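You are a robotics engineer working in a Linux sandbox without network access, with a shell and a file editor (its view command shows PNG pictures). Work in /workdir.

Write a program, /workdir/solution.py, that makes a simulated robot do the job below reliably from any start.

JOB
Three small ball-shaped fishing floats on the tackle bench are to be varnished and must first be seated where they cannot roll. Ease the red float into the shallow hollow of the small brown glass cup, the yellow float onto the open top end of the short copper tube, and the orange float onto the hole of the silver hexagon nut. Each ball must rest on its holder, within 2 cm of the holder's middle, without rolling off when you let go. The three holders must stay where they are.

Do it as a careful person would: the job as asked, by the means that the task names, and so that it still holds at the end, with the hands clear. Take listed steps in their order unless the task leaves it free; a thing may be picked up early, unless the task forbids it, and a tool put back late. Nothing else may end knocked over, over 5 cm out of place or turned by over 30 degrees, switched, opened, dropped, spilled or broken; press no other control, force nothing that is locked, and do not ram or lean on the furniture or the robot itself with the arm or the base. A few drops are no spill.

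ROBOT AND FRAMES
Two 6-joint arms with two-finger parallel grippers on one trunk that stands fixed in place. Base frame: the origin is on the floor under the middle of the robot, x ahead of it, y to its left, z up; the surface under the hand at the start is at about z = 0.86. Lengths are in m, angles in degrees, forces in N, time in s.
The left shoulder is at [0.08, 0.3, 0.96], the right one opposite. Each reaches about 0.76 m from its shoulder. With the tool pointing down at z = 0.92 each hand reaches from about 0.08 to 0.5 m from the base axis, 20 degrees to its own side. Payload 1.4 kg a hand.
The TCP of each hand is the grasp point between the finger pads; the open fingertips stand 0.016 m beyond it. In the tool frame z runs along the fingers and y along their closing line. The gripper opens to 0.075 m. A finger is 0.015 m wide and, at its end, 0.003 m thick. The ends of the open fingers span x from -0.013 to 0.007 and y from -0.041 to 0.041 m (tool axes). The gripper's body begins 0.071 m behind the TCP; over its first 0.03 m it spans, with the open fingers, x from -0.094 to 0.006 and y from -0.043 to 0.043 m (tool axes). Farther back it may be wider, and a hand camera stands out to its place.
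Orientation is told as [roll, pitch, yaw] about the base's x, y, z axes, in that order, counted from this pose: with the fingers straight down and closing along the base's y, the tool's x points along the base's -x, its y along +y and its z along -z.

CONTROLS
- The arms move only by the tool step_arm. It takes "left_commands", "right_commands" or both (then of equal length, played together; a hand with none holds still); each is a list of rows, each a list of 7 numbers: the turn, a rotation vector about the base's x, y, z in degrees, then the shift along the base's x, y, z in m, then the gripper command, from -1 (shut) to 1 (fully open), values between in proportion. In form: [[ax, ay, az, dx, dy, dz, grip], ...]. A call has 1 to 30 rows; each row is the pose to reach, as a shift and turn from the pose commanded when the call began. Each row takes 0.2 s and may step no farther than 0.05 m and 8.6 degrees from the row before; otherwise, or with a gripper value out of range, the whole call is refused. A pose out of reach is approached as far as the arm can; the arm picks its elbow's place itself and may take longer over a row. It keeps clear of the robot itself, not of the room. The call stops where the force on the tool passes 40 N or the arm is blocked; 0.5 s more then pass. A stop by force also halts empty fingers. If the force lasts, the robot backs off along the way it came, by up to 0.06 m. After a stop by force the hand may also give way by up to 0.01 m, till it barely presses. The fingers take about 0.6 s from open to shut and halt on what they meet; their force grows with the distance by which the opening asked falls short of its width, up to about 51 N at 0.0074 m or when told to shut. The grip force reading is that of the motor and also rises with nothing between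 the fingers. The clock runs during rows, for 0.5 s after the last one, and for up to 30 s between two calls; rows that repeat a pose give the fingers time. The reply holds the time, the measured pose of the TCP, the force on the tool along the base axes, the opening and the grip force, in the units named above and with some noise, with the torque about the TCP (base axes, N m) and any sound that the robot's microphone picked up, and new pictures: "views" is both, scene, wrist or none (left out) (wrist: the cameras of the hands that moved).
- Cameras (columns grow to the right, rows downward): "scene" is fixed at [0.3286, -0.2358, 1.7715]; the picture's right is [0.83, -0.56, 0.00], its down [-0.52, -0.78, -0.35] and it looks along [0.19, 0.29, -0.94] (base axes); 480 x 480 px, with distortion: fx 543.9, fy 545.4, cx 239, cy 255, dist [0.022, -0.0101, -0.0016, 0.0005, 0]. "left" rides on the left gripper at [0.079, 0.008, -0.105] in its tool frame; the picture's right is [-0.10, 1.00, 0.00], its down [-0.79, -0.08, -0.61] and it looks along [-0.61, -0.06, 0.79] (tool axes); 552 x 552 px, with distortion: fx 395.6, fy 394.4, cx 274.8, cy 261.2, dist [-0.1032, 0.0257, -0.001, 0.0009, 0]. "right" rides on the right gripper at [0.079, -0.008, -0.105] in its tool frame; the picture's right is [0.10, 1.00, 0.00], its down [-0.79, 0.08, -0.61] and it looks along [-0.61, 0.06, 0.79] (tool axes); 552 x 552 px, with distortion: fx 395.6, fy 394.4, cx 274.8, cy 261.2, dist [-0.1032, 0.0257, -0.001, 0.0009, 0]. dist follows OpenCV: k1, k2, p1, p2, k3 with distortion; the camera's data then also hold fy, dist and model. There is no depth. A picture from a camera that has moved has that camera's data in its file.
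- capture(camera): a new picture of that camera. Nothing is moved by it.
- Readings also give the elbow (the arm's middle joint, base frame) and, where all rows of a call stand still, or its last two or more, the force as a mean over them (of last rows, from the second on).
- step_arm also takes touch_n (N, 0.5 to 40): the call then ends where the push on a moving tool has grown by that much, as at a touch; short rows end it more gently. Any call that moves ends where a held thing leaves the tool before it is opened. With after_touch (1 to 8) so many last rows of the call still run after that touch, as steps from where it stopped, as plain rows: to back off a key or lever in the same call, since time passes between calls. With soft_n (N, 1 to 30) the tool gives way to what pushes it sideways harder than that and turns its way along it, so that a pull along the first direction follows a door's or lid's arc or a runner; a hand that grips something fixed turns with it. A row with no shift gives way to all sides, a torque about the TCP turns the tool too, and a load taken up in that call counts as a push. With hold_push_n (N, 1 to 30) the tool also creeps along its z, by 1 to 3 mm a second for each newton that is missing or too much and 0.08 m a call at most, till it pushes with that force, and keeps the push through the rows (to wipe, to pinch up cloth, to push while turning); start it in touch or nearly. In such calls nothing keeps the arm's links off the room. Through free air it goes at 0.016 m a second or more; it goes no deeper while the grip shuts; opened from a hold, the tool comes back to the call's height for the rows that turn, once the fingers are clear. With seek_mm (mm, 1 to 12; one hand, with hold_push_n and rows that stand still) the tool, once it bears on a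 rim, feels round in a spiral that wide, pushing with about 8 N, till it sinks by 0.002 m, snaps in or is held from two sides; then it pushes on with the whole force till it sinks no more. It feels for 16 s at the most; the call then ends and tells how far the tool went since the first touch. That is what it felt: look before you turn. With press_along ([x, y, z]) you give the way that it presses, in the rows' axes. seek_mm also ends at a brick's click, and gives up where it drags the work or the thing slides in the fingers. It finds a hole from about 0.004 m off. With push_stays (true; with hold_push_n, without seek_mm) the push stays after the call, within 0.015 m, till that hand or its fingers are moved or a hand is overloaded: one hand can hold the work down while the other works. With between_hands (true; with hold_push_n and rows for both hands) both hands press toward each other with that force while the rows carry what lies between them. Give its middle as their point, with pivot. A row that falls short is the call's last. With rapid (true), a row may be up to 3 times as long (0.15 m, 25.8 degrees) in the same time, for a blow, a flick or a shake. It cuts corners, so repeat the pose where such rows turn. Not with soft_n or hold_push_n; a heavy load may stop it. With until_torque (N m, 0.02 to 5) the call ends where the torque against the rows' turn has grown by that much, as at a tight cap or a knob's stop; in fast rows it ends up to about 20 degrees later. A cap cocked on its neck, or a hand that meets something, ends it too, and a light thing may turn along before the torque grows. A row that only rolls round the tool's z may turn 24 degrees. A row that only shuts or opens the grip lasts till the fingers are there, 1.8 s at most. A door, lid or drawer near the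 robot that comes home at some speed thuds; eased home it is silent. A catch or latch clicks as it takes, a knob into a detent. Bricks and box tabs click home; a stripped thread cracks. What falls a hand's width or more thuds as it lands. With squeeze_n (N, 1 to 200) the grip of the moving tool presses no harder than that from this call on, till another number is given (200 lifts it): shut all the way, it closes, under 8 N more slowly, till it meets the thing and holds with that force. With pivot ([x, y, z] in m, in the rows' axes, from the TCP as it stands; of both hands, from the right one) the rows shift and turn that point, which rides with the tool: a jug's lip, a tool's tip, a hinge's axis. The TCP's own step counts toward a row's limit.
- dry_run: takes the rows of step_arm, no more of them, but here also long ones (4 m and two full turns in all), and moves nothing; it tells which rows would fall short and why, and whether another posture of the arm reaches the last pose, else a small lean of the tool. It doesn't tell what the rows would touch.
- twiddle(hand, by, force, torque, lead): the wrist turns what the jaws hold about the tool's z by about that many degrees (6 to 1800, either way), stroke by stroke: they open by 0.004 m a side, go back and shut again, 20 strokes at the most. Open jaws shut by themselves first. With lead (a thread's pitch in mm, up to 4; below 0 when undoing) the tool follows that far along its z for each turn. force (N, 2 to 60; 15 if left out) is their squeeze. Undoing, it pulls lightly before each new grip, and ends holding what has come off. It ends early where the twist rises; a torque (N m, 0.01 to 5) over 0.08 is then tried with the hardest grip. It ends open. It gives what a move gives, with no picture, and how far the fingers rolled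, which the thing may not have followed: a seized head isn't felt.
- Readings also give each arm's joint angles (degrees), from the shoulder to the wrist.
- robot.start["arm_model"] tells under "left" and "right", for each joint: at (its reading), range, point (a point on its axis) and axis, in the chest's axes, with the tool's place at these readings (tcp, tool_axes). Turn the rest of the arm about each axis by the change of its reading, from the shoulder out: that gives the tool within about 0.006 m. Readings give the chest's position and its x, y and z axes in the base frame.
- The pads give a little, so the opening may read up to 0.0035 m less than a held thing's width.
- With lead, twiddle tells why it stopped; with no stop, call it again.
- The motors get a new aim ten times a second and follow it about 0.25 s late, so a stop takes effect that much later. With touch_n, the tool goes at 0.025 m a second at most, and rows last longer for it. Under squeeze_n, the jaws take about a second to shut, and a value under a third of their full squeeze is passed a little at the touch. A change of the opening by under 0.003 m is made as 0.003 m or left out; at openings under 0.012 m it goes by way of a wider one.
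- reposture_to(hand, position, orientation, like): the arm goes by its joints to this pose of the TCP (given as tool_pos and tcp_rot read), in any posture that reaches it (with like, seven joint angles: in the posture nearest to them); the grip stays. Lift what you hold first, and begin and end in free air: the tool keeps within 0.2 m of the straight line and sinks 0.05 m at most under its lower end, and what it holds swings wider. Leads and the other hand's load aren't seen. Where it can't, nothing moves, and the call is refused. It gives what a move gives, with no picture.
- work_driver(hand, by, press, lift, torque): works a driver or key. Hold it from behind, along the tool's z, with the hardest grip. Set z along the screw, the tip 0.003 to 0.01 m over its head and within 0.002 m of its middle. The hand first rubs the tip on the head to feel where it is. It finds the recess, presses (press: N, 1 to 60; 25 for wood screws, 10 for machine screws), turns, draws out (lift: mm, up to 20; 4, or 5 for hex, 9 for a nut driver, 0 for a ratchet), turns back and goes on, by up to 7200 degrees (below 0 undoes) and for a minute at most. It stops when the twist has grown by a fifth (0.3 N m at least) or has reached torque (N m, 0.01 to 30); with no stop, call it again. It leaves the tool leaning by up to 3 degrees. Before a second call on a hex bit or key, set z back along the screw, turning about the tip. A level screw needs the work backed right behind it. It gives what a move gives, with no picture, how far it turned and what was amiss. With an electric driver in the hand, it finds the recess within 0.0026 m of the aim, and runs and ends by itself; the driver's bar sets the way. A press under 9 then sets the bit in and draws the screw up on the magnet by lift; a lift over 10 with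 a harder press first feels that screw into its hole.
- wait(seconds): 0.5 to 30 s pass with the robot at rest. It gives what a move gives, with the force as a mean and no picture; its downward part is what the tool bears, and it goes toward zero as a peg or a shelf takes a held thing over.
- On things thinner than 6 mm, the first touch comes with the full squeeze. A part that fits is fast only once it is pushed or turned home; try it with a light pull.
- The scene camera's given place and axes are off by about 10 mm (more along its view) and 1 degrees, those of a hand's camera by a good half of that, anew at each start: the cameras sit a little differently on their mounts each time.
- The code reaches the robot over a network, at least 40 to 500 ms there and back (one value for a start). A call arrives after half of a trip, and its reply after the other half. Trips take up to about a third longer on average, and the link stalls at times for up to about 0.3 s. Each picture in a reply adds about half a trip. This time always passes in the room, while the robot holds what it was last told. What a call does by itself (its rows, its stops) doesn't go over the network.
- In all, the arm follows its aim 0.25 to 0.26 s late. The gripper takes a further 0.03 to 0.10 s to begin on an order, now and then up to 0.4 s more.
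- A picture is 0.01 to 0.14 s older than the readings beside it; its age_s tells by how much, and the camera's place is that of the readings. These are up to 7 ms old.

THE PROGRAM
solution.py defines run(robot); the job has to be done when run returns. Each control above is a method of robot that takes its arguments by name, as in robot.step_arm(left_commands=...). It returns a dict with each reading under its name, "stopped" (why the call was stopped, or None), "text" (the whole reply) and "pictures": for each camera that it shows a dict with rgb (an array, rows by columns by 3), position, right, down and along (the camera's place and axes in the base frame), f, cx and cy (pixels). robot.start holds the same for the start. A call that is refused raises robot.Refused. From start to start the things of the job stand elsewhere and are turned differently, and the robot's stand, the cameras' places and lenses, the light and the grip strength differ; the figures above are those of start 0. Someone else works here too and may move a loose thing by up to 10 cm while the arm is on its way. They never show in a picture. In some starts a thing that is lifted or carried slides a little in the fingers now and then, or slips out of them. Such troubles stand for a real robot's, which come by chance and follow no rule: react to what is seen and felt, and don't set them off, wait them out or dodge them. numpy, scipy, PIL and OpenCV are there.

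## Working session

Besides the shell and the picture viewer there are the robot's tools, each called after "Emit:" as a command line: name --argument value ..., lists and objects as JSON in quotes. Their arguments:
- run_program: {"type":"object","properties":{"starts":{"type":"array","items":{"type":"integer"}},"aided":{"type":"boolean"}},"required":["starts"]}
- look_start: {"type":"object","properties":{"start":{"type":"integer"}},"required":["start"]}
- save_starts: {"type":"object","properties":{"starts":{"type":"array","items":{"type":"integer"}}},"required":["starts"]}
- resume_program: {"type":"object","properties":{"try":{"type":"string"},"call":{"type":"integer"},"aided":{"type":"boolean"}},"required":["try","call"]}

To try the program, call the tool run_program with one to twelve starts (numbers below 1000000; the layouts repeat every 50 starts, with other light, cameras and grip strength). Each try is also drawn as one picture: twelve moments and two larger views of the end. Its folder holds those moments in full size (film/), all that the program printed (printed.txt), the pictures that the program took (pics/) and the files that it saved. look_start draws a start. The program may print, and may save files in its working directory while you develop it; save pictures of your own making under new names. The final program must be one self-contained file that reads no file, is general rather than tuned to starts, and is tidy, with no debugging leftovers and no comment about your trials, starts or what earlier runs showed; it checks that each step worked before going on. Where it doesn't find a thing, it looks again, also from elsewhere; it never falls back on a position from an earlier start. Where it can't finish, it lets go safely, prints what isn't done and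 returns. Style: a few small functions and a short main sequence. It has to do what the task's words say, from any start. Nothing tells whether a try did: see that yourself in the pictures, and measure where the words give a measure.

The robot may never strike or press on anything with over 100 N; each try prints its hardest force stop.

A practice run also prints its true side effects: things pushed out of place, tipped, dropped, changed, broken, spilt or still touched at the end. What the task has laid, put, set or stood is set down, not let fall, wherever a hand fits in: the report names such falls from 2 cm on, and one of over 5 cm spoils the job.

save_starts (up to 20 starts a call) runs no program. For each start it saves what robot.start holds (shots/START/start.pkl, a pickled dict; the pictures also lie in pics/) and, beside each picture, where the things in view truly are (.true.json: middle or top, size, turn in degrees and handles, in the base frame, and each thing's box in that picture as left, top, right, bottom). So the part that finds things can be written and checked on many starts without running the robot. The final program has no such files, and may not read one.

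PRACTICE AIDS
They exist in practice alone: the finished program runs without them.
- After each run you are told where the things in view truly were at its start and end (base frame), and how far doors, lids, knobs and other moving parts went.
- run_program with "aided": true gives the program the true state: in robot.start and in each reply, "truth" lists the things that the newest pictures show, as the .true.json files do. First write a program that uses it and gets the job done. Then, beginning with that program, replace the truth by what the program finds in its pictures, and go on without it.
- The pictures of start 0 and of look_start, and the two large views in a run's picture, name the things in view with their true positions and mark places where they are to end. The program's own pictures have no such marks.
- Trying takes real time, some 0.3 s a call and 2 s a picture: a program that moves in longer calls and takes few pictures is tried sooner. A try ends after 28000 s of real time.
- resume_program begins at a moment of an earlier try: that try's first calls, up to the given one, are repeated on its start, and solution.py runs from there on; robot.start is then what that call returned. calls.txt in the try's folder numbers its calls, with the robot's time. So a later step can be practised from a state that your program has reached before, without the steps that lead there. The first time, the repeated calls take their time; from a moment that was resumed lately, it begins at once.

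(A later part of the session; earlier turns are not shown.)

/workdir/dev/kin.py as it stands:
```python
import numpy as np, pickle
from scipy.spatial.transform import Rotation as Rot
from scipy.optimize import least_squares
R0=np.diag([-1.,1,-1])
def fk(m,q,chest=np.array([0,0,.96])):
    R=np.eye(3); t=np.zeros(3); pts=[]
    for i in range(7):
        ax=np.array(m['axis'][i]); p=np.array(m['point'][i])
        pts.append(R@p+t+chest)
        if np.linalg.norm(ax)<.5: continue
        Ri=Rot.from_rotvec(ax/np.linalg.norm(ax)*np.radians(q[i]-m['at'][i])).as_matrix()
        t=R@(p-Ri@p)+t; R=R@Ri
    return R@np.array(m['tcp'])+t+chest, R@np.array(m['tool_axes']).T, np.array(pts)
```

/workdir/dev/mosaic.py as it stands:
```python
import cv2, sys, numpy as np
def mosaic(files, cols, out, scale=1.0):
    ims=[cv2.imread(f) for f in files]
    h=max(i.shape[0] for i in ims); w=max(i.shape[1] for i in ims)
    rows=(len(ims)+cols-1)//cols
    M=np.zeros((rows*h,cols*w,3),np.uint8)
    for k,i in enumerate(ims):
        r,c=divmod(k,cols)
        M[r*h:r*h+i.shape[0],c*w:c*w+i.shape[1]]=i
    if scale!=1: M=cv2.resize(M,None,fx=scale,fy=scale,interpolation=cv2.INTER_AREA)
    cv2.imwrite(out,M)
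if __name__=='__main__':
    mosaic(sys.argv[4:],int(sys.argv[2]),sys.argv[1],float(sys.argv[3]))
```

View /workdir/dev/m0.png

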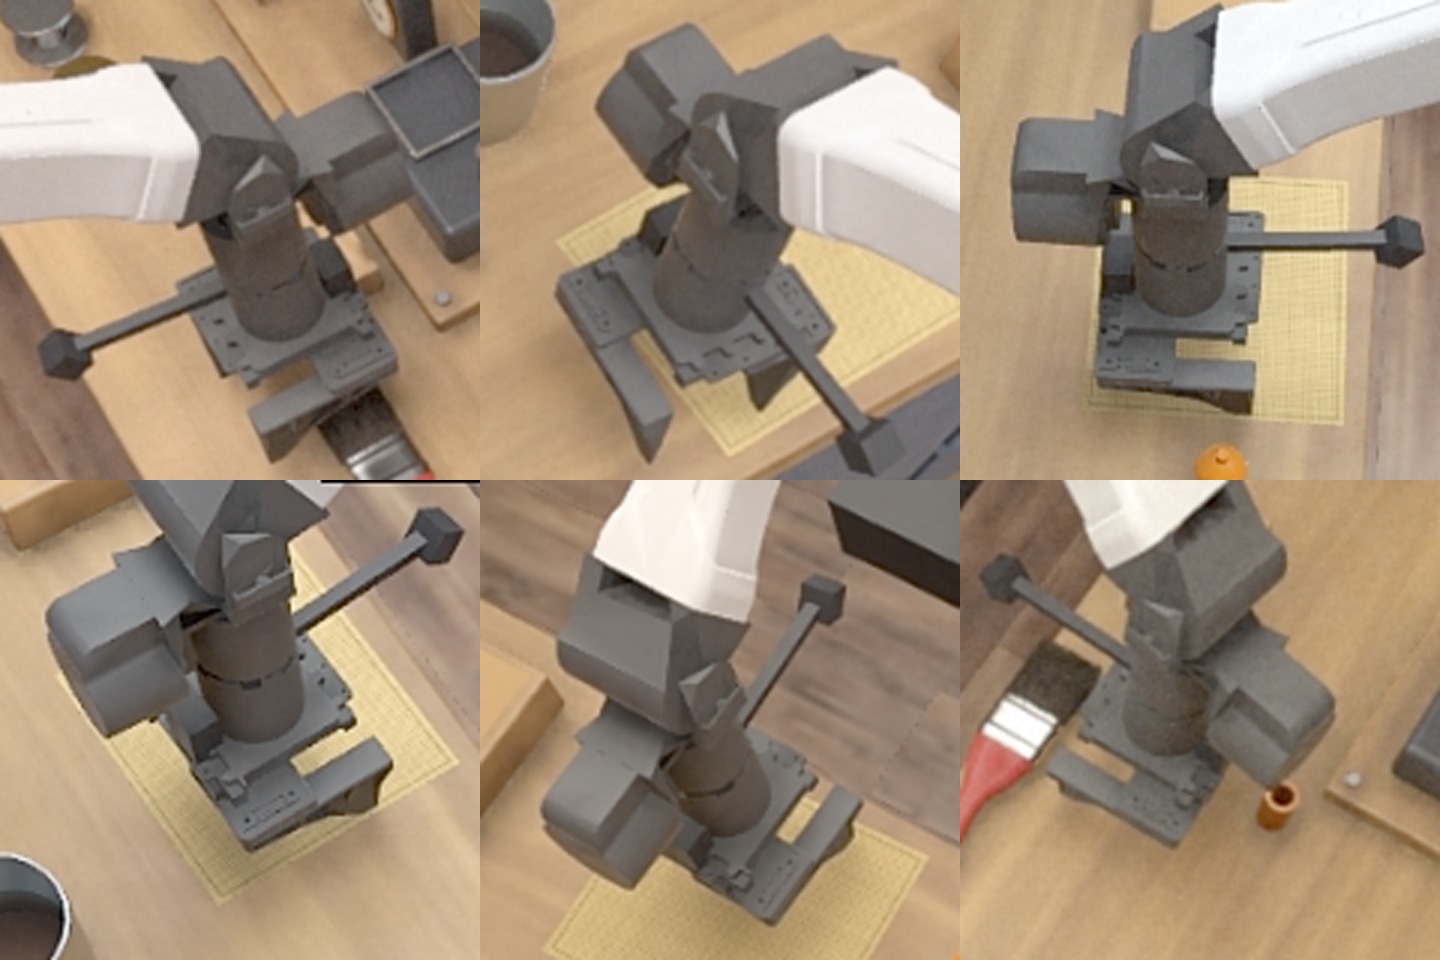

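```bash
cd /workdir; cat > dev/reach.py <<'E'
import sys; sys.path.insert(0,'dev')
from kin import *
st=pickle.load(open('shots/0/start.pkl','rb'))
m=st['arm_model']['left']
# wrist-relative tool poses: pitch (sum), j5, j6
res=[]
for th in range(0,91,2):
  for j5 in range(30,151,4):
    for j6 in range(-116,117,4):
        pass
def rel(th,j5,j6):
    q=[0,26.6,0,93.1,60.3-th,j5,j6]
    p,R,pts=fk(m,q)
    return p-pts[4],R
import itertools
T=[]
for th,j5,j6 in itertools.product(range(0,81,2),range(30,151,5),range(-115,116,5)):
    if j6<0: continue
    d,R=rel(th,j5,j6)
    z=0.885
    wz=z-d[2]-.96
    L=.510
    rr=np.hypot(np.sqrt(L*L-wz*wz)+.02+d[0],d[1])
    cam=R@np.array([.079,.008,-.105])
    body=min((R@np.array([x,y,-.071]))[2] for x in(-.094,.006) for y in(-.043,.043))
    T.append((th,j5,j6,rr,cam[2],np.degrees(np.arcsin(abs(R[2,1]))),np.degrees(np.arccos(-R[2,2])),body))
T=np.array(T); np.save('dev/T.npy',T)
for r in (.5,.55,.6,.63,.66,.68,.70,.72):
    for ct in (1,10,20,30):
        k=(T[:,3]>=r)&(T[:,5]<=ct)
        if k.any():
            b=T[k][np.argmax(np.minimum(T[k,4],T[k,7]+.02))]; print(r,ct,np.round(b,3))
E
time python3 dev/reach.py
```

```text
0.5 1 [0.00e+00 9.00e+01 8.50e+01 5.01e-01 1.05e-01 2.00e-03      nan 7.10e-02]
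0.5 10 [0.00e+00 9.00e+01 8.50e+01 5.01e-01 1.05e-01 2.00e-03      nan 7.10e-02]
0.5 20 [0.00e+00 9.00e+01 8.50e+01 5.01e-01 1.05e-01 2.00e-03      nan 7.10e-02]
0.5 30 [0.00e+00 9.00e+01 8.50e+01 5.01e-01 1.05e-01 2.00e-03      nan 7.10e-02]
0.55 1 [2.2000e+01 9.0000e+01 0.0000e+00 5.5200e-01 6.8000e-02 4.0000e-03
 2.2002e+01 6.4000e-02]
0.55 10 [8.000e+00 9.500e+01 1.100e+02 5.530e-01 1.000e-01 9.223e+00 9.418e+00
 6.300e-02]
0.55 20 [8.000e+00 9.500e+01 1.100e+02 5.530e-01 1.000e-01 9.223e+00 9.418e+00
 6.300e-02]
0.55 30 [8.000e+00 9.500e+01 1.100e+02 5.530e-01 1.000e-01 9.223e+00 9.418e+00
 6.300e-02]
0.6 1 [3.4000e+01 9.0000e+01 0.0000e+00 6.0600e-01 4.3000e-02 5.0000e-03
 3.4003e+01 5.5000e-02]
0.6 10 [3.2000e+01 9.5000e+01 2.5000e+01 6.0100e-01 4.7000e-02 9.0380e+00
 3.2349e+01 5.0000e-02]
0.6 20 [1.8000e+01 9.5000e+01 1.1500e+02 6.0100e-01 1.0100e-01 1.8364e+01
 1.8659e+01 4.8000e-02]
0.6 30 [1.8000e+01 1.0000e+02 1.1500e+02 6.0000e-01 9.4000e-02 2.0477e+01
 2.0508e+01 5.1000e-02]
0.63 1 [4.0000e+01 9.0000e+01 0.0000e+00 6.3200e-01 3.0000e-02 5.0000e-03
 4.0004e+01 5.1000e-02]
0.63 10 [4.0000e+01 9.0000e+01 1.5000e+01 6.3300e-01 3.0000e-02 9.5830e+00
 4.0004e+01 4.4000e-02]
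0.63 20 [2.6000e+01 8.0000e+01 1.1500e+02 6.3600e-01 1.1600e-01 1.9347e+01
 2.7736e+01 1.8000e-02]
0.63 30 [2.6000e+01 1.0000e+02 1.1000e+02 6.3200e-01 8.9000e-02 2.7729e+01
 2.7731e+01 4.3000e-02]
0.66 1 [4.8000e+01 9.0000e+01 0.0000e+00 6.6500e-01 1.2000e-02 6.0000e-03
 4.8004e+01 4.3000e-02]
0.66 10 [4.6000e+01 1.0500e+02 2.5000e+01 6.6100e-01 1.2000e-02 8.1170e+00
 4.7859e+01 3.7000e-02]
0.66 20 [4.6000e+01 9.0000e+01 2.5000e+01 6.6100e-01 1.9000e-02 1.7705e+01
 4.6004e+01 3.2000e-02]
0.66 30 [3.2000e+01 9.0000e+01 1.1500e+02 6.6000e-01 1.0300e-01 2.8700e+01
 3.2003e+01 1.8000e-02]
0.68 1 [5.2000e+01 9.0000e+01 0.0000e+00 6.8100e-01 2.0000e-03 6.0000e-03
 5.2004e+01 3.9000e-02]
0.68 10 [5.2000e+01 9.5000e+01 0.0000e+00 6.8100e-01 3.0000e-03 3.0700e+00
 5.2174e+01 3.7000e-02]
0.68 20 [5.0000e+01 1.0500e+02 3.5000e+01 6.8000e-01 6.0000e-03 1.7653e+01
 5.1622e+01 2.7000e-02]
0.68 30 [4.8000e+01 1.0000e+02 5.0000e+01 6.8000e-01 2.0000e-02 2.9650e+01
 4.8782e+01 2.2000e-02]
0.7 1 [ 5.8000e+01  9.0000e+01  0.0000e+00  7.0300e-01 -1.1000e-02  6.0000e-03
  5.8005e+01  3.3000e-02]
0.7 10 [ 5.800e+01  9.500e+01  0.000e+00  7.020e-01 -1.100e-02  2.641e+00
  5.814e+01  3.000e-02]
0.7 20 [ 5.6000e+01  1.0000e+02  3.0000e+01  7.0100e-01 -5.0000e-03  1.9302e+01
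  5.6589e+01  2.0000e-02]
0.7 30 [5.6000e+01 9.5000e+01 4.0000e+01 7.0400e-01 2.0000e-03 2.9714e+01
 5.6151e+01 1.4000e-02]
0.72 1 [ 6.4000e+01  9.0000e+01  0.0000e+00  7.2200e-01 -2.5000e-02  6.0000e-03
  6.4005e+01  2.6000e-02]
0.72 10 [ 6.4000e+01  9.5000e+01  0.0000e+00  7.2200e-01 -2.5000e-02  2.1830e+00
  6.4111e+01  2.4000e-02]
0.72 20 [ 6.4000e+01  9.0000e+01  2.0000e+01  7.2400e-01 -2.3000e-02  1.7909e+01
  6.4005e+01  1.3000e-02]
0.72 30 [ 6.2000e+01  9.5000e+01  3.5000e+01  7.2200e-01 -1.4000e-02  2.8231e+01
  6.2120e+01  8.0000e-03]/workdir/dev/reach.py:26: RuntimeWarning: invalid value encountered in arccos
  T.append((th,j5,j6,rr,cam[2],np.degrees(np.arcsin(abs(R[2,1]))),np.degrees(np.arccos(-R[2,2])),body))

real	0m3.894s
user	0m3.877s
sys	0m0.113s
```

```bash
cd /workdir; cat > dev/exp1.py <<'E'
import numpy as np, pickle
from scipy.spatial.transform import Rotation as Rot
R0=np.diag([-1.,1,-1])
LOG=[]
class B:
    def __init__(s,robot):
        s.r=robot; s.st=robot.start; s.grip={'left':1,'right':1}; s.truth=robot.start.get('truth'); s.log('start',robot.start)
    def log(s,tag,rep):
        d={k:v for k,v in rep.items() if k!='pictures'}
        d['pictures']={c:dict(p) for c,p in (rep.get('pictures') or {}).items()}
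        LOG.append((tag,d))
        if rep.get('truth'): s.truth=rep['truth']
        if 'left_tool_pos' in rep: s.st=rep
    def pose(s,h):
        return np.array(s.st[h+'_tool_pos']), Rot.from_euler('xyz',s.st[h+'_tcp_rot'],degrees=True).as_matrix()@R0
    def move(s,h,p,R=None,grip=None,step=.03,tag='',hold=1,**kw):
        p0,Rc=s.pose(h)
        if grip is not None: s.grip[h]=grip
        rv=np.zeros(3) if R is None else Rot.from_matrix(R@Rc.T).as_rotvec(degrees=True)
        d=np.array(p)-p0
        n=int(max(1,np.ceil(np.linalg.norm(d)/step),np.ceil(np.linalg.norm(rv)/6)))
        rows=[[*(rv*k/n),*(d*k/n),s.grip[h]] for k in range(1,n+1)]
        rows+=rows[-1:]*hold
        rep=s.r.step_arm(**{h+'_commands':[[float(v) for v in r] for r in rows]},**kw)
        s.log(tag,rep)
        p1,R1=s.pose(h)
        print(tag,h,'err mm',np.round((p1-p)*1000,1),'rot',None if R is None else np.round(Rot.from_matrix(R1@R.T).as_rotvec(degrees=True),1),'F',rep[h+'_wrist_force'],'w',rep[h+'_grip_width'],rep['stopped'])
        return rep
def aim(h,p,tilt):
    az=np.arctan2(p[1]-(.3 if h=='left' else -.3),p[0]-.06)
    return (Rot.from_euler('z',az)*Rot.from_euler('y',-tilt,degrees=True)).as_matrix()@R0
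def find(b,name,near=None):
    T=b.truth
    if isinstance(T,dict): T=T.get('things') or sum([v['things'] if isinstance(v,dict) else v for v in T.values()],[])
    c=[np.array(t['centre']) for t in T if t['name']==name]
    if near is None: return c
    return min(c,key=lambda x:np.linalg.norm(x-near))
def run(robot):
    b=B(robot)
    print(type(b.truth), str(b.truth)[:300])
    try:
        balls=find(b,'bobber'); cup=find(b,'caster cup')[0]; tube=find(b,'copper coupler')[0]; nut=find(b,'hex nut')[0]
        up=np.array([0,0,1.])
        for h in ('left','right'):
            b.move(h,b.pose(h)[0]+.12*up,tag='raise')
        for h,ball,hold,seat in (('left',balls[1],cup,.884),('left',balls[0],tube,.906),('right',balls[2],nut,.885)):
            R=aim(h,ball,30)
            b.move(h,ball+.12*up,R,tag='high',grip=1,views='both')
            b.move(h,ball+.05*up,R,tag='hover',views='wrist')
            b.move(h,ball+.05*up,R,tag='hover2')
            b.move(h,ball+.006*up,R,tag='down',step=.015,views='wrist')
            b.move(h,b.pose(h)[0],tag='shut',grip=-1,hold=5,squeeze_n=15,views='wrist')
            b.move(h,ball+.09*up,R,tag='lift',views='wrist')
            t=find(b,'bobber',b.pose(h)[0]); print('ball-tcp',t-b.pose(h)[0])
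            R=aim(h,hold,38)
            goal=np.array([hold[0],hold[1],seat])
            b.move(h,goal+.07*up,R,tag='over',views='both')
            for dz in (.04,.015,.008,.003,0):
                t=find(b,'bobber',b.pose(h)[0]); print('ball-tcp',t-b.pose(h)[0],'ball-goal',t-goal)
                b.move(h,b.pose(h)[0]+goal+dz*up-t,tag='lower%g'%dz,step=.01,views='both' if dz==.015 else 'wrist')
            t=find(b,'bobber',b.pose(h)[0]); print('ball-tcp',t-b.pose(h)[0],'ball-goal',t-goal)
            b.move(h,b.pose(h)[0],tag='open',grip=.3,hold=3,views='wrist')
            t=find(b,'bobber',b.pose(h)[0]); print('ball-goal',t-goal)
            b.move(h,b.pose(h)[0]+.09*up,tag='away',views='both')
            t=find(b,'bobber',goal); print('ball-goal',t-goal)
            if hold is not cup:
                p=np.array([.3,.3 if h=='left' else -.3,1.0]); b.move(h,p,aim(h,p,0),tag='home')
    finally:
        pickle.dump(LOG,open('log.pkl','wb'))
        print(LOG[2][1]['text'])
E
cp dev/exp1.py solution.py
```

```text
(no output)
```

Emit:
run_program --starts '[0]' --aided true

```text
start 0: the program ran to its end; ended at 101 s after 46 calls; force stops 0; side effects: none; picture: runs/002_start0/film.png
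truly, at the start (base frame, m): bobber middle [0.513, 0.017, 0.876], turned -57.0 degrees; copper coupler middle [0.602, 0.207, 0.877], turned -142.0 degrees; bobber middle [0.456, -0.014, 0.876], turned -118.0 degrees; caster cup middle [0.583, 0.07, 0.866], turned -81.0 degrees; bobber middle [0.442, -0.264, 0.876], turned -61.0 degrees; hex nut middle [0.623, -0.211, 0.865], turned -179.0 degrees; paint brush middle [0.456, 0.18, 0.868], turned 90.0 degrees; sanding block middle [0.496, 0.4, 0.875], turned 90.0 degrees; reel cloth middle [0.42, -0.41, 0.86], its own corners [[0.513, -0.507, 0.86], [0.506, -0.307, 0.86], [0.327, -0.313, 0.86], [0.334, -0.513, 0.86]], 100% lying open; spooler crank middle [0.62, 0.316, 0.977], turned to 0.0 degrees (shut 0.0, open 360.0); reel spool middle [0.42, 0.59, 0.878], turned -90.0 degrees; right top tackle chest drawer middle [0.564, -0.159, 0.703], slid to 0.0 (shut 0.0, open 0.385); reel spool middle [0.42, 0.68, 0.878], turned -90.0 degrees; varnish tin middle [0.706, -0.36, 0.895], turned 0.0 degrees; middle second tackle chest drawer middle [0.565, 0.255, 0.517], slid to 0.0 (shut 0.0, open 0.385); battery pack middle [0.82, 0.28, 0.905], turned 0.0 degrees
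truly, at the end (base frame, m): bobber middle [0.606, 0.207, 0.91], turned -34.0 degrees; copper coupler middle [0.603, 0.207, 0.877], turned -142.0 degrees; bobber middle [0.589, 0.068, 0.888], turned -97.0 degrees; caster cup middle [0.584, 0.069, 0.866], turned -81.0 degrees; bobber middle [0.629, -0.208, 0.886], turned -61.0 degrees; hex nut middle [0.624, -0.211, 0.865], turned -179.0 degrees; reel cloth middle [0.42, -0.41, 0.86], its own corners [[0.513, -0.507, 0.86], [0.506, -0.307, 0.86], [0.327, -0.313, 0.86], [0.334, -0.513, 0.86]], 100% lying open; paint brush middle [0.456, 0.18, 0.868], turned 90.0 degrees; sanding block middle [0.496, 0.4, 0.875], turned 90.0 degrees; spooler crank middle [0.62, 0.316, 0.977], turned to 0.0 degrees (shut 0.0, open 360.0); middle top tackle chest drawer middle [0.565, 0.255, 0.702], slid to 0.0 (shut 0.0, open 0.385); right top tackle chest drawer middle [0.564, -0.159, 0.703], slid to 0.0 (shut 0.0, open 0.385); reel spool middle [0.42, 0.68, 0.878], turned -90.0 degrees; varnish tin middle [0.706, -0.36, 0.895], turned 0.0 degrees
truly, parts that move: spooler crank turns from 0 (shut) to 360 (open) degrees: 0 at the start, 0 to 0 on the way, 0 at the end; right top tackle chest drawer slides from 0 (shut) to 385 (open) mm: 0 at the start, 0 to 0 on the way, 0 at the end; middle second tackle chest drawer slides from 0 (shut) to 385 (open) mm: 0 at the start, 0 to 0 on the way, 0 at the end; charger switch turns from 0 (shut) to 50 (open) degrees: -0 at the start, -0 to -0 on the way, -0 at the end; right second tackle chest drawer slides from 0 (shut) to 385 (open) mm: 0 at the start, 0 to 0 on the way, 0 at the end; dock lamp switch turns from 0 (shut) to 50 (open) degrees: -0 at the start, -0 to -0 on the way, -0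 at the end; middle top tackle chest drawer slides from 0 (shut) to 385 (open) mm: 0 at the start, 0 to 0 on the way, 0 at the end
w 0.0486 None
high right err mm [ 0.6 -1.6  7.9] rot [ 0.  -1.  -0.2] F [0.6, 0.0, 2.0] w 0.075 None
hover right err mm [-0.2 -0.2  1.4] rot [-0.1 -0.  -0. ] F [0.5, -0.2, 2.4] w 0.075 None
hover2 right err mm [-0.1  0.4 -1.2] rot [0.1 0.  0.1] F [0.4, 0.0, 2.0] w 0.075 None
down right err mm [0.6 0.4 0.6] rot [ 0.1 -0.1  0.1] F [0.3, 0.1, 1.5] w 0.075 None
shut right err mm [ 0.7  0.  -0.9] rot None F [-0.2, -0.1, 0.8] w 0.0298 None
lift right err mm [ -3.4  -0.4 -11.1] rot [-0.2  1.5  0.1] F [-1.3, 0.4, -2.4] w 0.0298 None
ball-tcp [-0.0026 -0.0006 -0.0059]
over right err mm [ 1.8 -2.6 11. ] rot [ 0.4 -1.2 -0.2] F [-8.5, -0.9, -2.8] w 0.0294 None
ball-tcp [-0.0018 -0.0024 -0.013 ] ball-goal [ 0.    -0.005  0.068]
lower0.04 right err mm [ 0.   0.9 -0.7] rot None F [0.8, -0.5, 1.2] w 0.0294 None
ball-tcp [-0.0028 -0.0033 -0.0133] ball-goal [-0.001  0.     0.039]
lower0.015 right err mm [1.5 1.8 5.3] rot None F [0.6, -0.3, 1.8] w 0.0294 None
ball-tcp [-0.0023 -0.0031 -0.0126] ball-goal [0.002 0.002 0.021]
lower0.008 right err mm [-0.1  0.7 -3.7] rot None F [1.7, -0.2, 1.5] w 0.0294 None
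ball-tcp [-0.0022 -0.0018 -0.0129] ball-goal [0.    0.002 0.004]
lower0.003 right err mm [0.9 1.2 0.9] rot None F [0.8, 0.6, 1.7] w 0.0294 None
ball-tcp [-0.0021 -0.001  -0.0128] ball-goal [0.001 0.002 0.004]
lower0 right err mm [1.3 1.  4.3] rot None F [5.6, 1.4, 3.1] w 0.0294 None
ball-tcp [-0.0024  0.     -0.0131] ball-goal [0.001 0.002 0.004]
open right err mm [ 0.   0.  -0.1] rot None F [1.3, 1.3, 2.0] w 0.0484 None
ball-goal [0.006 0.003 0.001]
away right err mm [-4.  -1.  -7.1] rot None F [-7.9, -1.5, -2.6] w 0.0484 None
ball-goal [0.006 0.003 0.001]
home right err mm [ 1.6 -0.1 -5.7] rot [ 0.2  0.4 -0. ] F [0.1, 1.1, -0.1] w 0.0484 None
time_s: 3.8
left_tool_pos: [0.3948, 0.2992, 1.0056]
left_tcp_rot: [0.4, 0.1, -0.8]
left_wrist_force: [-2.0, 0.8, -1.9]
left_moment: [0.0, -0.04, 0.0]
left_grip_width: 0.075
left_grasp_force: 0.1
left_joint angles: [0.4, 24.9, 0.0, 68.3, 86.9, 90.4, -0.4]
left_elbow: [0.191, 0.2991, 1.1989]
right_tool_pos: [0.3066, -0.3023, 1.0017]
right_tcp_rot: [-0.3, 0.2, 0.0]
right_wrist_force: [-0.5, -0.4, -2.0]
right_moment: [0.0, -0.05, 0.0]
right_grip_width: 0.075
right_grasp_force: 0.0
right_joint angles: [-0.2, 4.3, 0.0, 95.2, 80.7, 90.3, -0.3]
right_elbow: [0.1001, -0.3001, 1.223]
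right joints allow a turn about the tool's z of: [120.0, -120.0]
chest position: [-0.0, 0.0, 0.96]
chest axes: [[1.0, 0.0, 0.0], [0.0, 1.0, 0.0], [0.0, 0.0, 1.0]]
```

```bash
cd /workdir/runs/002_start0; ls . film pics | head -120 | tr '\n' ' '; head -52 printed.txt | cut -c1-220; cat calls.txt | head -5
```

```text
.: calls.txt film film.png log.pkl pics printed.txt solution.py  film: 00_0s.png 01_12s.png 02_22s.png 03_33s.png 04_37s.png 05_47s.png 06_55s.png 07_64s.png 08_75s.png 09_85s.png 10_96s.png 11_101s.png  pics: 000_left.json 000_left.png 000_right.json 000_right.png 000_scene.json 000_scene.png 003_left.json 003_left.png 003_scene.json 003_scene.png 004_left.json 004_left.png 006_left.json 006_left.png 008_left.json 008_left.png 010_left.json 010_left.png 011_left.json 011_left.png 011_scene.json 011_scene.png 012_left.json 012_left.png 013_left.json 013_left.png 013_scene.json 013_scene.png 014_left.json 014_left.png 015_left.json 015_left.png 016_left.json 016_left.png 017_left.json 017_left.png 019_left.json 019_left.png 019_scene.json 019_scene.png 020_left.json 020_left.png 020_scene.json 020_scene.png 021_left.json 021_left.png 023_left.json 023_left.png 025_left.json 025_left.png 027_left.json 027_left.png 028_left.json 028_left.png 028_scene.json 028_scene.png 029_left.json 029_left.png 030_left.json 030_left.png 030_scene.json 030_scene.png 031_left.json 031_left.png 032_left.json 032_left.png 033_left.json 033_left.png 034_left.json 034_left.png 036_left.json 036_left.png 036_scene.json 036_scene.png 038_right.json 038_right.png 038_scene.json 038_scene.png 039_right.json 039_right.png 041_right.json 041_right.png 043_right.json 043_right.png 045_right.json 045_right.png 046_right.json 046_right.png 046_scene.json 046_scene.png 047_right.json 047_right.png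 048_right.json 048_right.png 048_scene.json 048_scene.png <class 'list'> [{'name': 'bobber', 'centre': [0.513, 0.017, 0.876], 'size': [0.032, 0.032, 0.032], 'yaw': -57.0, 'tilt': 0, 'foot_top_z': [0.86, 0.892]}, {'name': 'copper coupler', 'centre': [0.602, 0.207, 0.877], 'size'
raise left err mm [-2.5 -0.3 -0.5] rot None F [-2.2, 0.7, -2.6] w 0.075 None
raise right err mm [-0.2 -0.1 -3. ] rot None F [-0.5, -0.4, -2.0] w 0.075 None
high left err mm [0.1 3.4 3.5] rot [-0.5  0.4  0.3] F [-5.9, 5.0, -3.1] w 0.075 None
hover left err mm [ 4.1 -3.  -0.6] rot [-0.3 -0.4  0. ] F [2.3, -2.6, 1.4] w 0.075 None
hover2 left err mm [-0.3  0.2 -8.9] rot [0.5 0.5 0.1] F [3.9, -2.7, -0.1] w 0.075 None
down left err mm [-0.2  0.1  8.9] rot [-0.2 -0.5 -0.1] F [2.9, -1.4, 1.4] w 0.075 None
shut left err mm [ 0.3  0.5 -1.2] rot None F [0.3, 0.6, 0.5] w 0.0305 None
lift left err mm [ 0.5  0.8 -7.2] rot [ 0.6  0.3 -0.1] F [-0.2, 0.8, -1.2] w 0.0305 None
ball-tcp [ 0.0035  0.0032 -0.0138]
over left err mm [-4.7  0.5  9.4] rot [-0.3 -0.4 -0.2] F [-6.4, 2.7, -1.6] w 0.0305 None
ball-tcp [ 0.0037  0.0005 -0.0124] ball-goal [-0.001  0.001  0.067]
lower0.04 left err mm [ 2.6 -1.3  4.1] rot None F [-0.5, -0.2, 1.1] w 0.0305 None
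ball-tcp [ 0.0041  0.0008 -0.0115] ball-goal [ 0.003 -0.001  0.045]
lower0.015 left err mm [ 0.2 -0.3 -3.6] rot None F [3.5, -2.1, 1.6] w 0.0305 None
ball-tcp [ 0.0039  0.0021 -0.0119] ball-goal [0.    0.001 0.011]
lower0.008 left err mm [0.1 0.1 1.9] rot None F [0.9, -0.6, 1.5] w 0.0305 None
ball-tcp [ 0.0038  0.002  -0.0118] ball-goal [0.   0.   0.01]
lower0.003 left err mm [ 0.8 -0.6  3.8] rot None F [-1.0, -0.6, 1.8] w 0.0305 None
ball-tcp [ 0.004   0.0026 -0.0116] ball-goal [0.001 0.    0.007]
lower0 left err mm [ 4.7 -1.2  5. ] rot None F [3.9, -1.4, 3.7] w 0.0302 None
ball-tcp [ 0.0043  0.0028 -0.0116] ball-goal [ 0.005 -0.001  0.005]
open left err mm [0.7 0.3 0.3] rot None F [2.5, -1.5, 0.5] w 0.0491 None
ball-goal [ 0.006 -0.002  0.004]
away left err mm [ -6.5   2.2 -13.8] rot None F [-5.1, 3.3, -2.4] w 0.0491 None
ball-goal [ 0.006 -0.002  0.004]
high left err mm [1.2 0.2 5. ] rot [-0.4 -0.3  0.1] F [-3.1, 2.5, -2.3] w 0.075 None
hover left err mm [ -1.1  -0.3 -12. ] rot [ 0.6  1.3 -0. ] F [5.8, -2.5, -0.1] w 0.075 None
hover2 left err mm [-1.4 -0.5 -2.5] rot [0.3 0.4 0. ] F [4.4, -1.7, -1.6] w 0.075 None
down left err mm [ 1.4 -1.4  9. ] rot [-0.5 -0.9  0.1] F [2.6, -2.0, 1.6] w 0.075 None
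shut left err mm [ 0.1  0.1 -0.1] rot None F [1.0, -0.3, 0.5] w 0.0295 None
lift left err mm [1.  0.3 3.3] rot [-0.4 -0.8 -0.1] F [-2.6, 3.0, -1.4] w 0.0295 None
ball-tcp [ 0.      0.0037 -0.0143]
over left err mm [-4.9  2.  -1.9] rot [ 0.2  0.9 -0.1] F [-12.3, 1.7, -3.4] w 0.0295 None
ball-tcp [ 0.0009  0.001  -0.0131] ball-goal [-0.004  0.003  0.055]
lower0.04 left err mm [ 3.9 -0.1  7. ] rot None F [-1.2, 0.5, 1.2] w 0.0295 None
ball-tcp [ 0.001   0.0031 -0.0131] ball-goal [0.004 0.002 0.047]
lower0.015 left err mm [ 0.4  0.7 -9. ] rot None F [4.6, -0.7, 0.7] w 0.0295 None
ball-tcp [ 0.0016  0.0034 -0.0131] ball-goal [0.001 0.001 0.006]
lower0.008 left err mm [ 0.9  0.9 -2. ] rot None F [4.8, 0.0, 1.0] w 0.0295 None
ball-tcp [ 0.0017  0.0035 -0.0131] ball-goal [0.001 0.001 0.006]
lower0.003 left err mm [1.1 0.7 3. ] rot None F [7.2, -0.3, 4.0] w 0.0295 None
ball-tcp [ 0.0016  0.0038 -0.0131] ball-goal [0.001 0.001 0.006]
lower0 left err mm [ 2.8 -0.1  5.6] rot None F [6.6, -0.7, 3.8] w 0.0295 None
ball-tcp [ 0.0008  0.0039 -0.0137] ball-goal [0.002 0.    0.005]
open left err mm [0.3 0.7 0. ] rot None F [0.8, -0.4, 0.7] w 0.0486 None
ball-goal [0.004 0.    0.004]
away left err mm [-6.9 -2.9 -1.3] rot None F [0.0, 0.4, -0.5] w 0.0486 None
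ball-goal [0.004 0.    0.004]
home left err mm [ 3.9 -3.9 -5.5] rot [-0.2  0.8  0.2] F [4.7, -0.5, 2.0] w 0.0486 None
high right err mm [ 0.6 -1.6  7.9] rot [ 0.  -1.  -0.2] F [0.6, 0.0, 2.0] w 0.075 None
hover right err mm [-0.2 -0.2  1.4] rot [-0.1 -0.  -0. ] F [0.5, -0.2, 2.4] w 0.075 None
1 1.8 s step_arm
2 3.8 s step_arm
3 7.0 s step_arm
4 9.0 s step_arm
5 10.4 s step_arm
```

View /workdir/runs/002_start0/film.png

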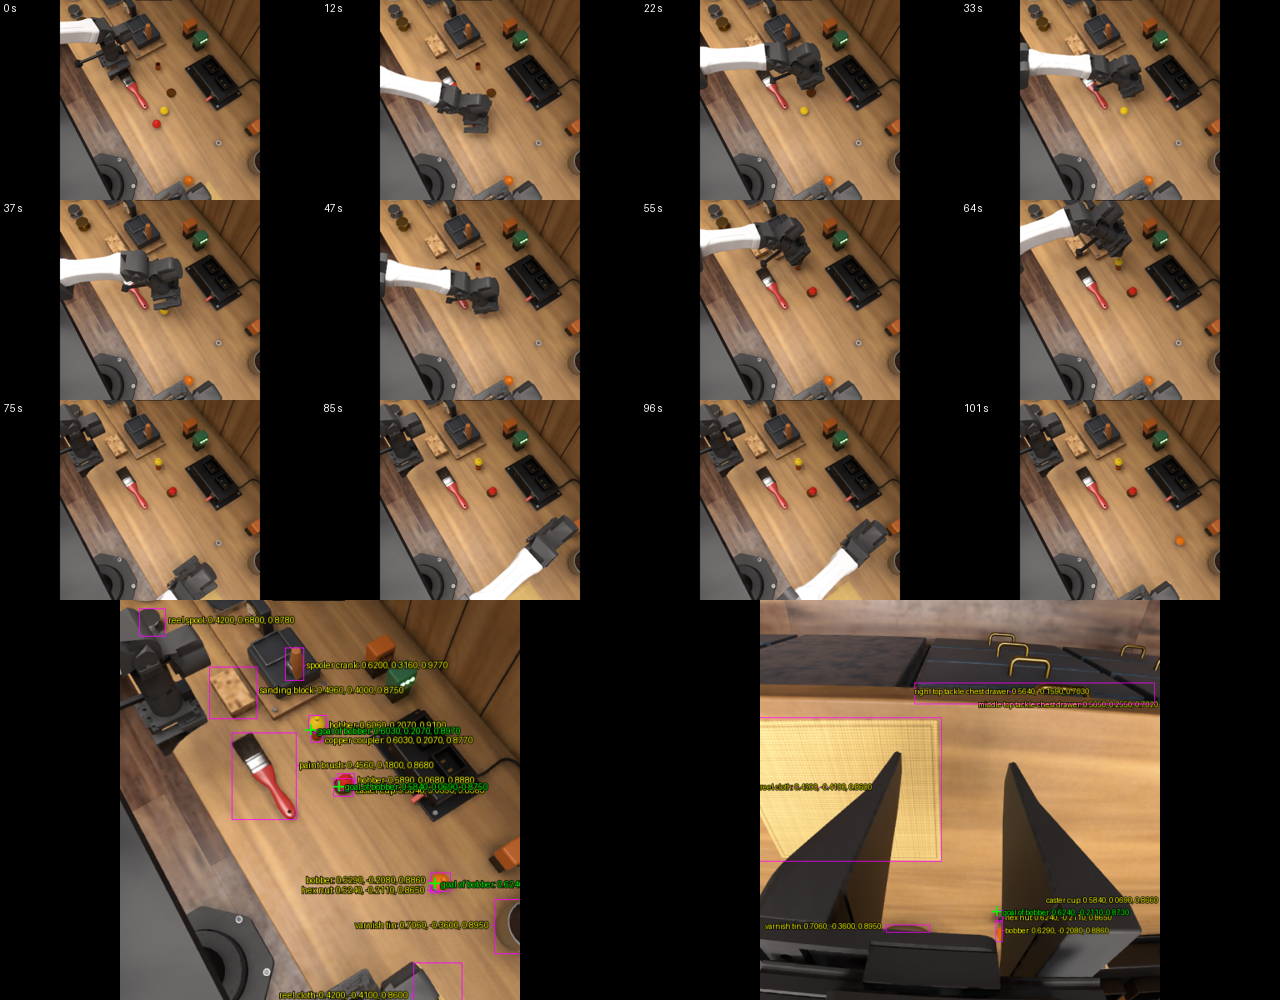

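```bash
cd /workdir; P=runs/002_start0/pics; python3 dev/mosaic.py dev/m0.png 4 0.8 $P/003_left.png $P/004_left.png $P/006_left.png $P/008_left.png $P/011_left.png $P/012_left.png $P/013_left.png $P/017_left.png $P/019_left.png $P/028_left.png $P/030_left.png $P/034_left.png; ls $P | tail -22 | tr '\n' ' '
```

```text
046_right.json 046_right.png 046_scene.json 046_scene.png 047_right.json 047_right.png 048_right.json 048_right.png 048_scene.json 048_scene.png 049_right.json 049_right.png 050_right.json 050_right.png 051_right.json 051_right.png 052_right.json 052_right.png 054_right.json 054_right.png 054_scene.json 054_scene.png 
```

View /workdir/dev/m0.png

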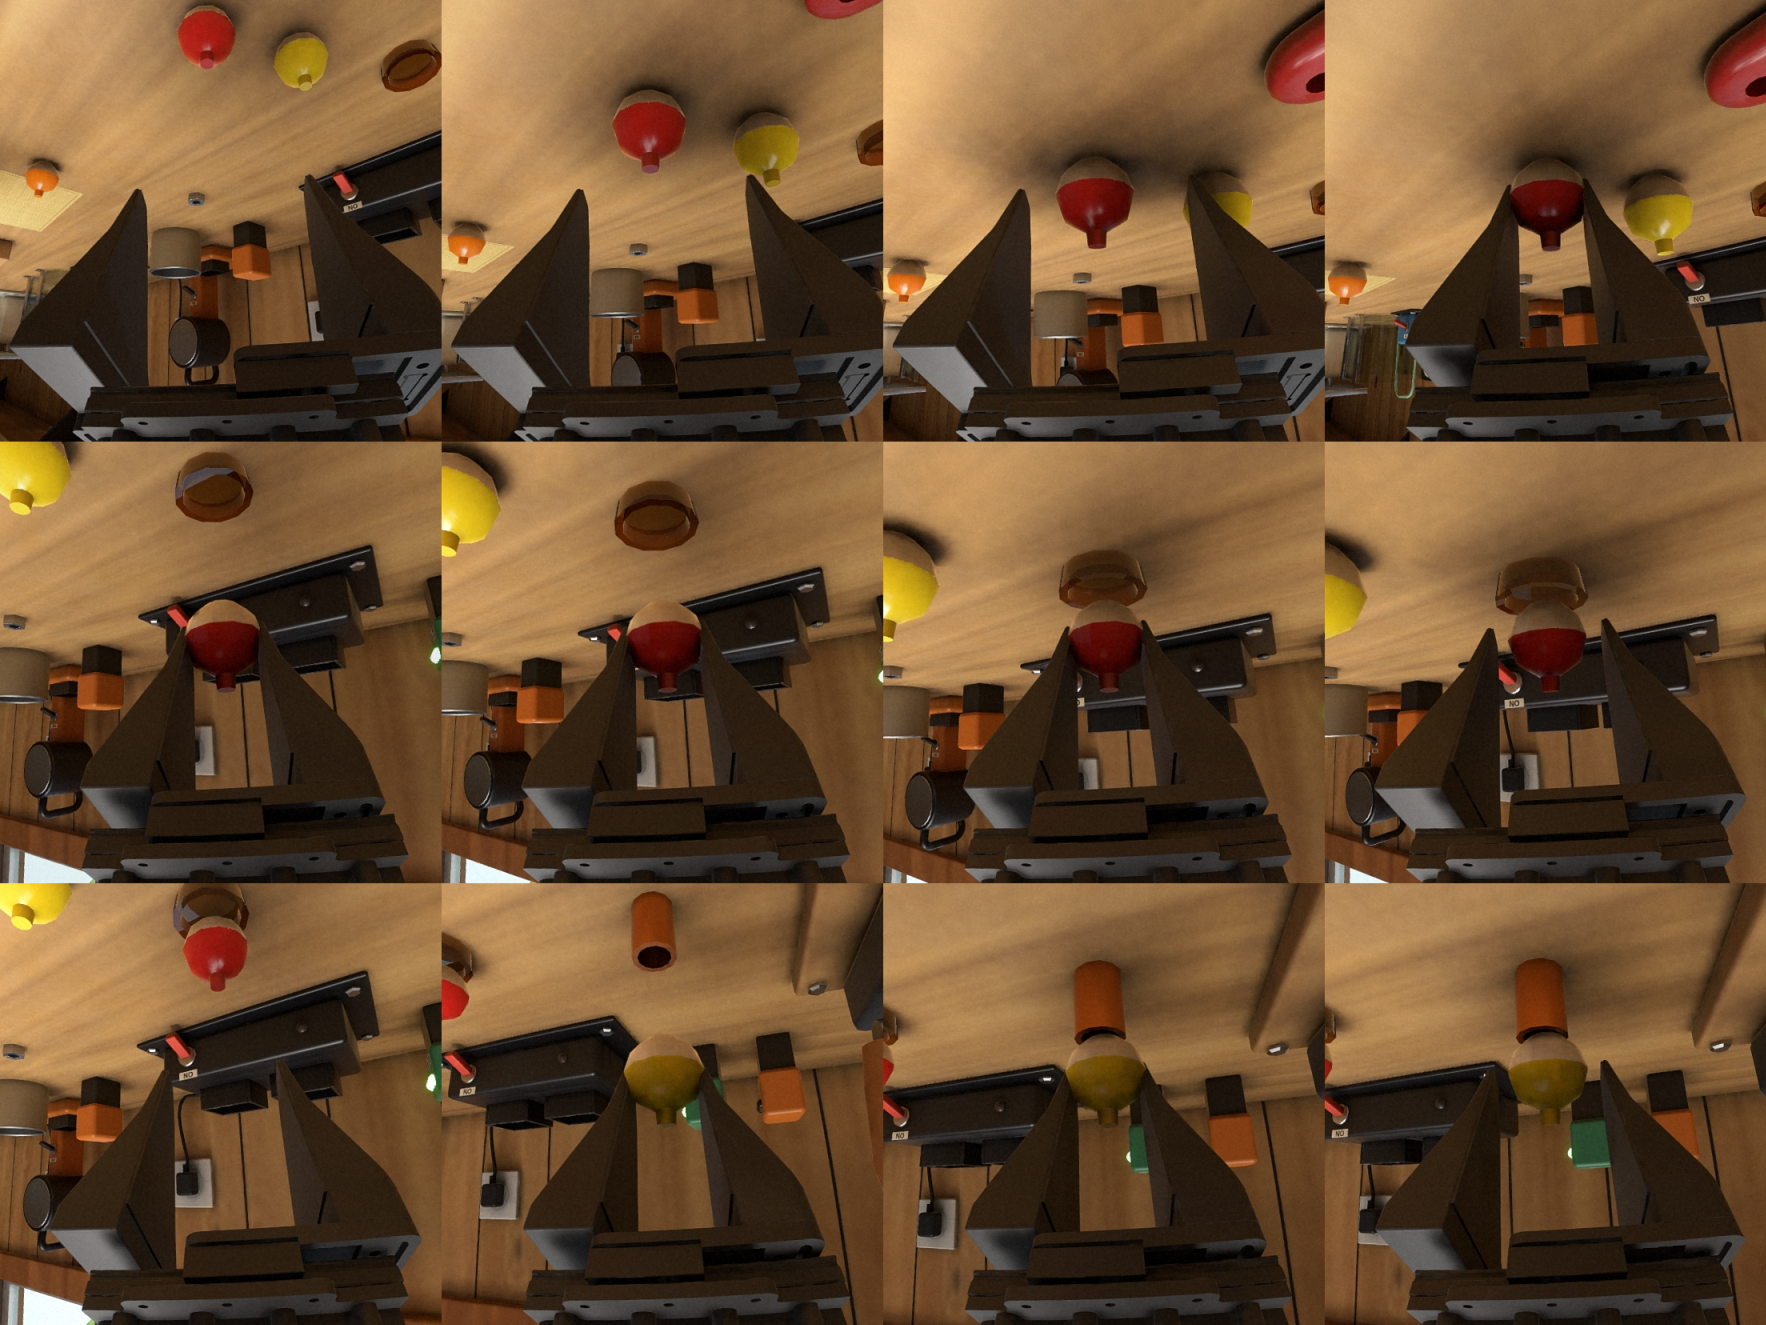

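```bash
cd /workdir; python3 - <<'E'
import cv2,numpy as np
P='runs/002_start0/pics/'
ims=[]
for f,c in (('039_right',(280,130)),('043_right',(280,250)),('046_right',(280,70)),('047_right',(280,110)),('048_right',(280,200)),('052_right',(280,210)),('054_right',(280,70)),('012_left',(270,95)),('017_left',(280,220)),('028_left',(270,70)),('034_left',(280,200)),('004_left',(260,160))):
    i=cv2.imread(P+f+'.png')
    c=(c[0],max(c[1],80))
    i=i[c[1]-80:c[1]+80,c[0]-80:c[0]+80][::-1,::-1]
    ims.append(cv2.resize(i,(400,400),interpolation=cv2.INTER_CUBIC))
cv2.imwrite('dev/m0.png',np.vstack([np.hstack(ims[k:k+4]) for k in (0,4,8)]))
E
```

```text
(no output)
```

View /workdir/dev/m0.png

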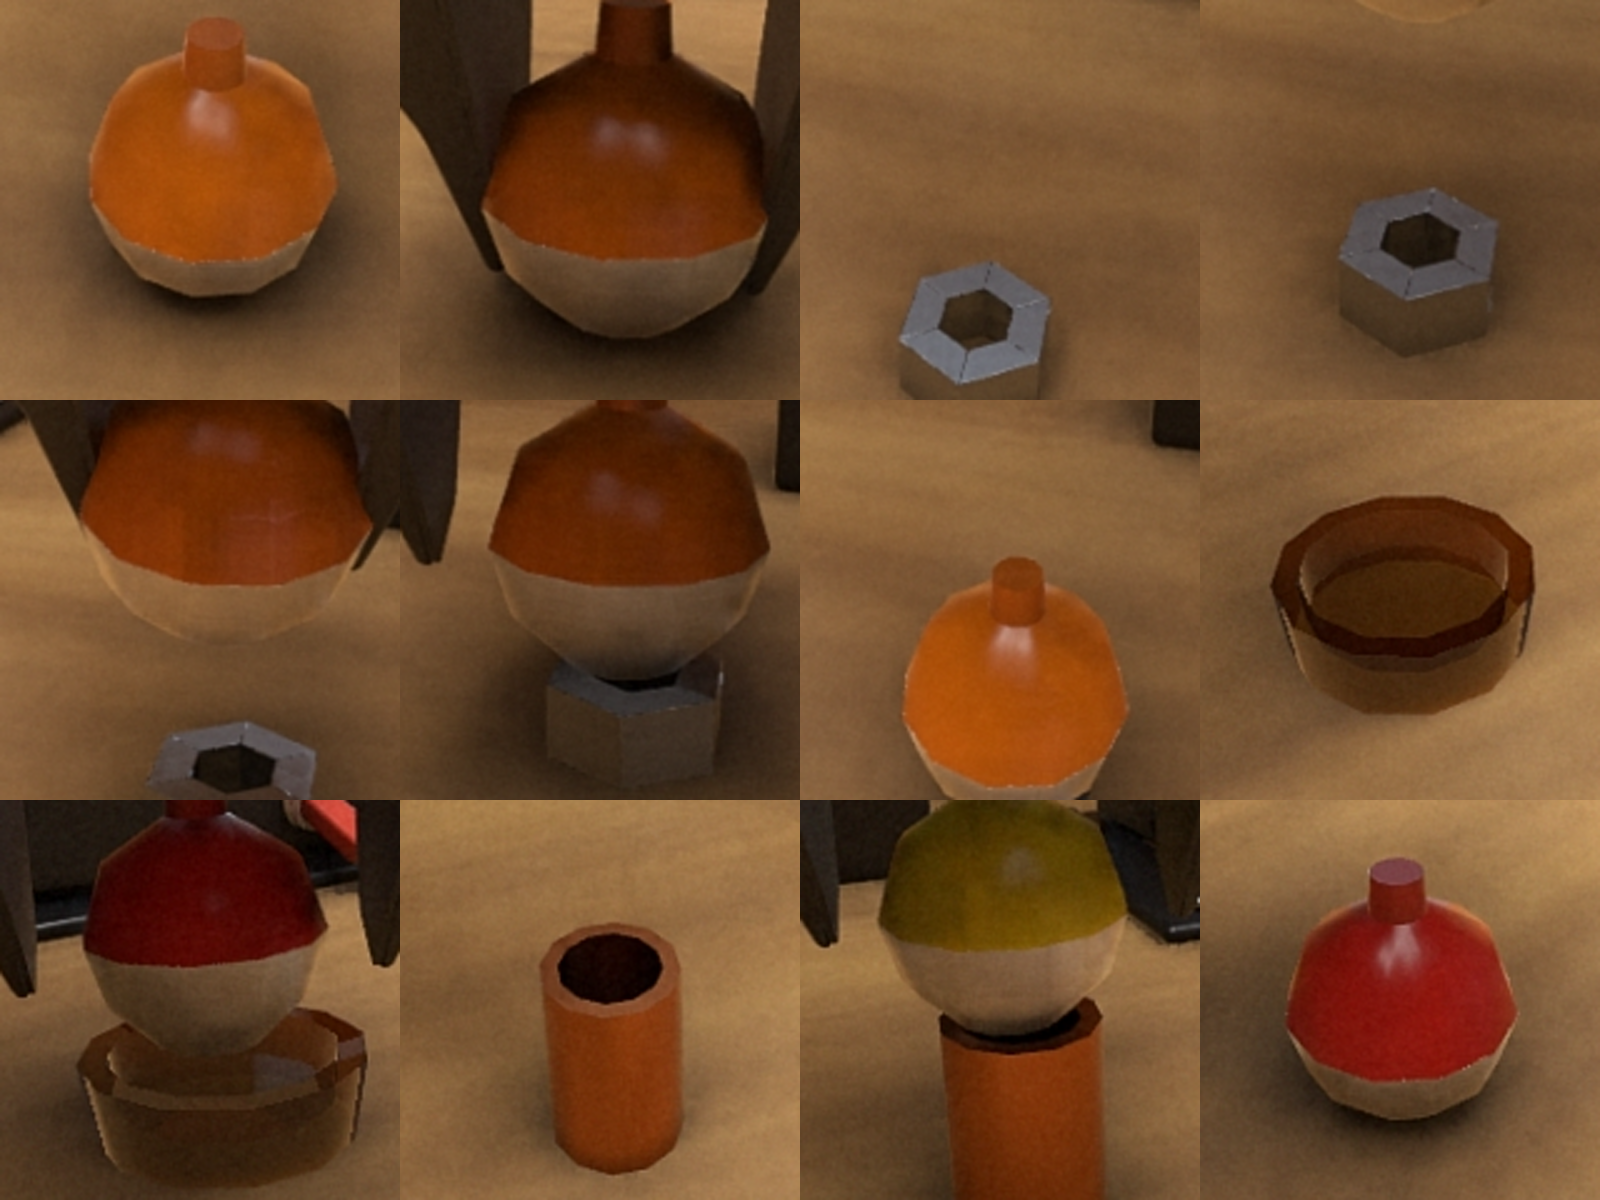

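```bash
cd /workdir; python3 - <<'E'
src=open('dev/exp1.py').read()
head=src[:src.index('def run(robot)')]
open('dev/head.py','w').write(head)
open('solution.py','w').write(head+'''
def run(robot):
    b=B(robot); h='left'; up=np.array([0,0,1.])
    b.move(h,b.pose(h)[0]+.12*up,tag='raise')
    p=np.array([.60,.05,.98]); R=aim(h,p,38)
    b.move(h,p,R,tag='go')
    p0=b.pose(h)[0]; cum=np.zeros(3)
    def rel(d,n=1,hold=1,**kw):
        nonlocal cum
        d=np.array(d,float)/1000; cum=cum+d
        rows=[[0,0,0,*map(float,d*k/n),1] for k in range(1,n+1)]; rows+=rows[-1:]*hold
        t=b.st['time_s']; rep=robot.step_arm(left_commands=rows,**kw); b.log('rel',rep)
        print('d',d*1000,n,hold,kw,'cum',np.round(cum*1000),'got',np.round((b.pose(h)[0]-p0)*1000,1),'q',rep['left_joint angles'],'F',rep['left_wrist_force'],'dt %.1f'%(rep['time_s']-t),rep['stopped'])
    for i in range(3): rel([0,0,0])
    for i in range(8): rel([0,0,-2])
    rel([0,0,0]); rel([0,0,0],hold=8)
    for i in range(8): rel([0,0,2])
    rel([0,0,-20],2); rel([0,0,0]); rel([0,0,-20],8); rel([0,0,0]); rel([0,0,-10],touch_n=5); rel([0,0,-1]);rel([0,0,-1])
    rel([0,0,40],2); rel([0,0,0])
    for i in range(5): rel([2,0,0])
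    for i in range(5): rel([-2,0,0])
    for i in range(5): rel([0,2,0])
    rep=robot.wait(seconds=2); b.log('w',rep); rel([0,0,0])
    print(robot.dry_run(left_commands=[[0,0,0,.1,0,0,1],[0,0,0,.2,0,0,1]]))
''')
E
```

```text
(no output)
```

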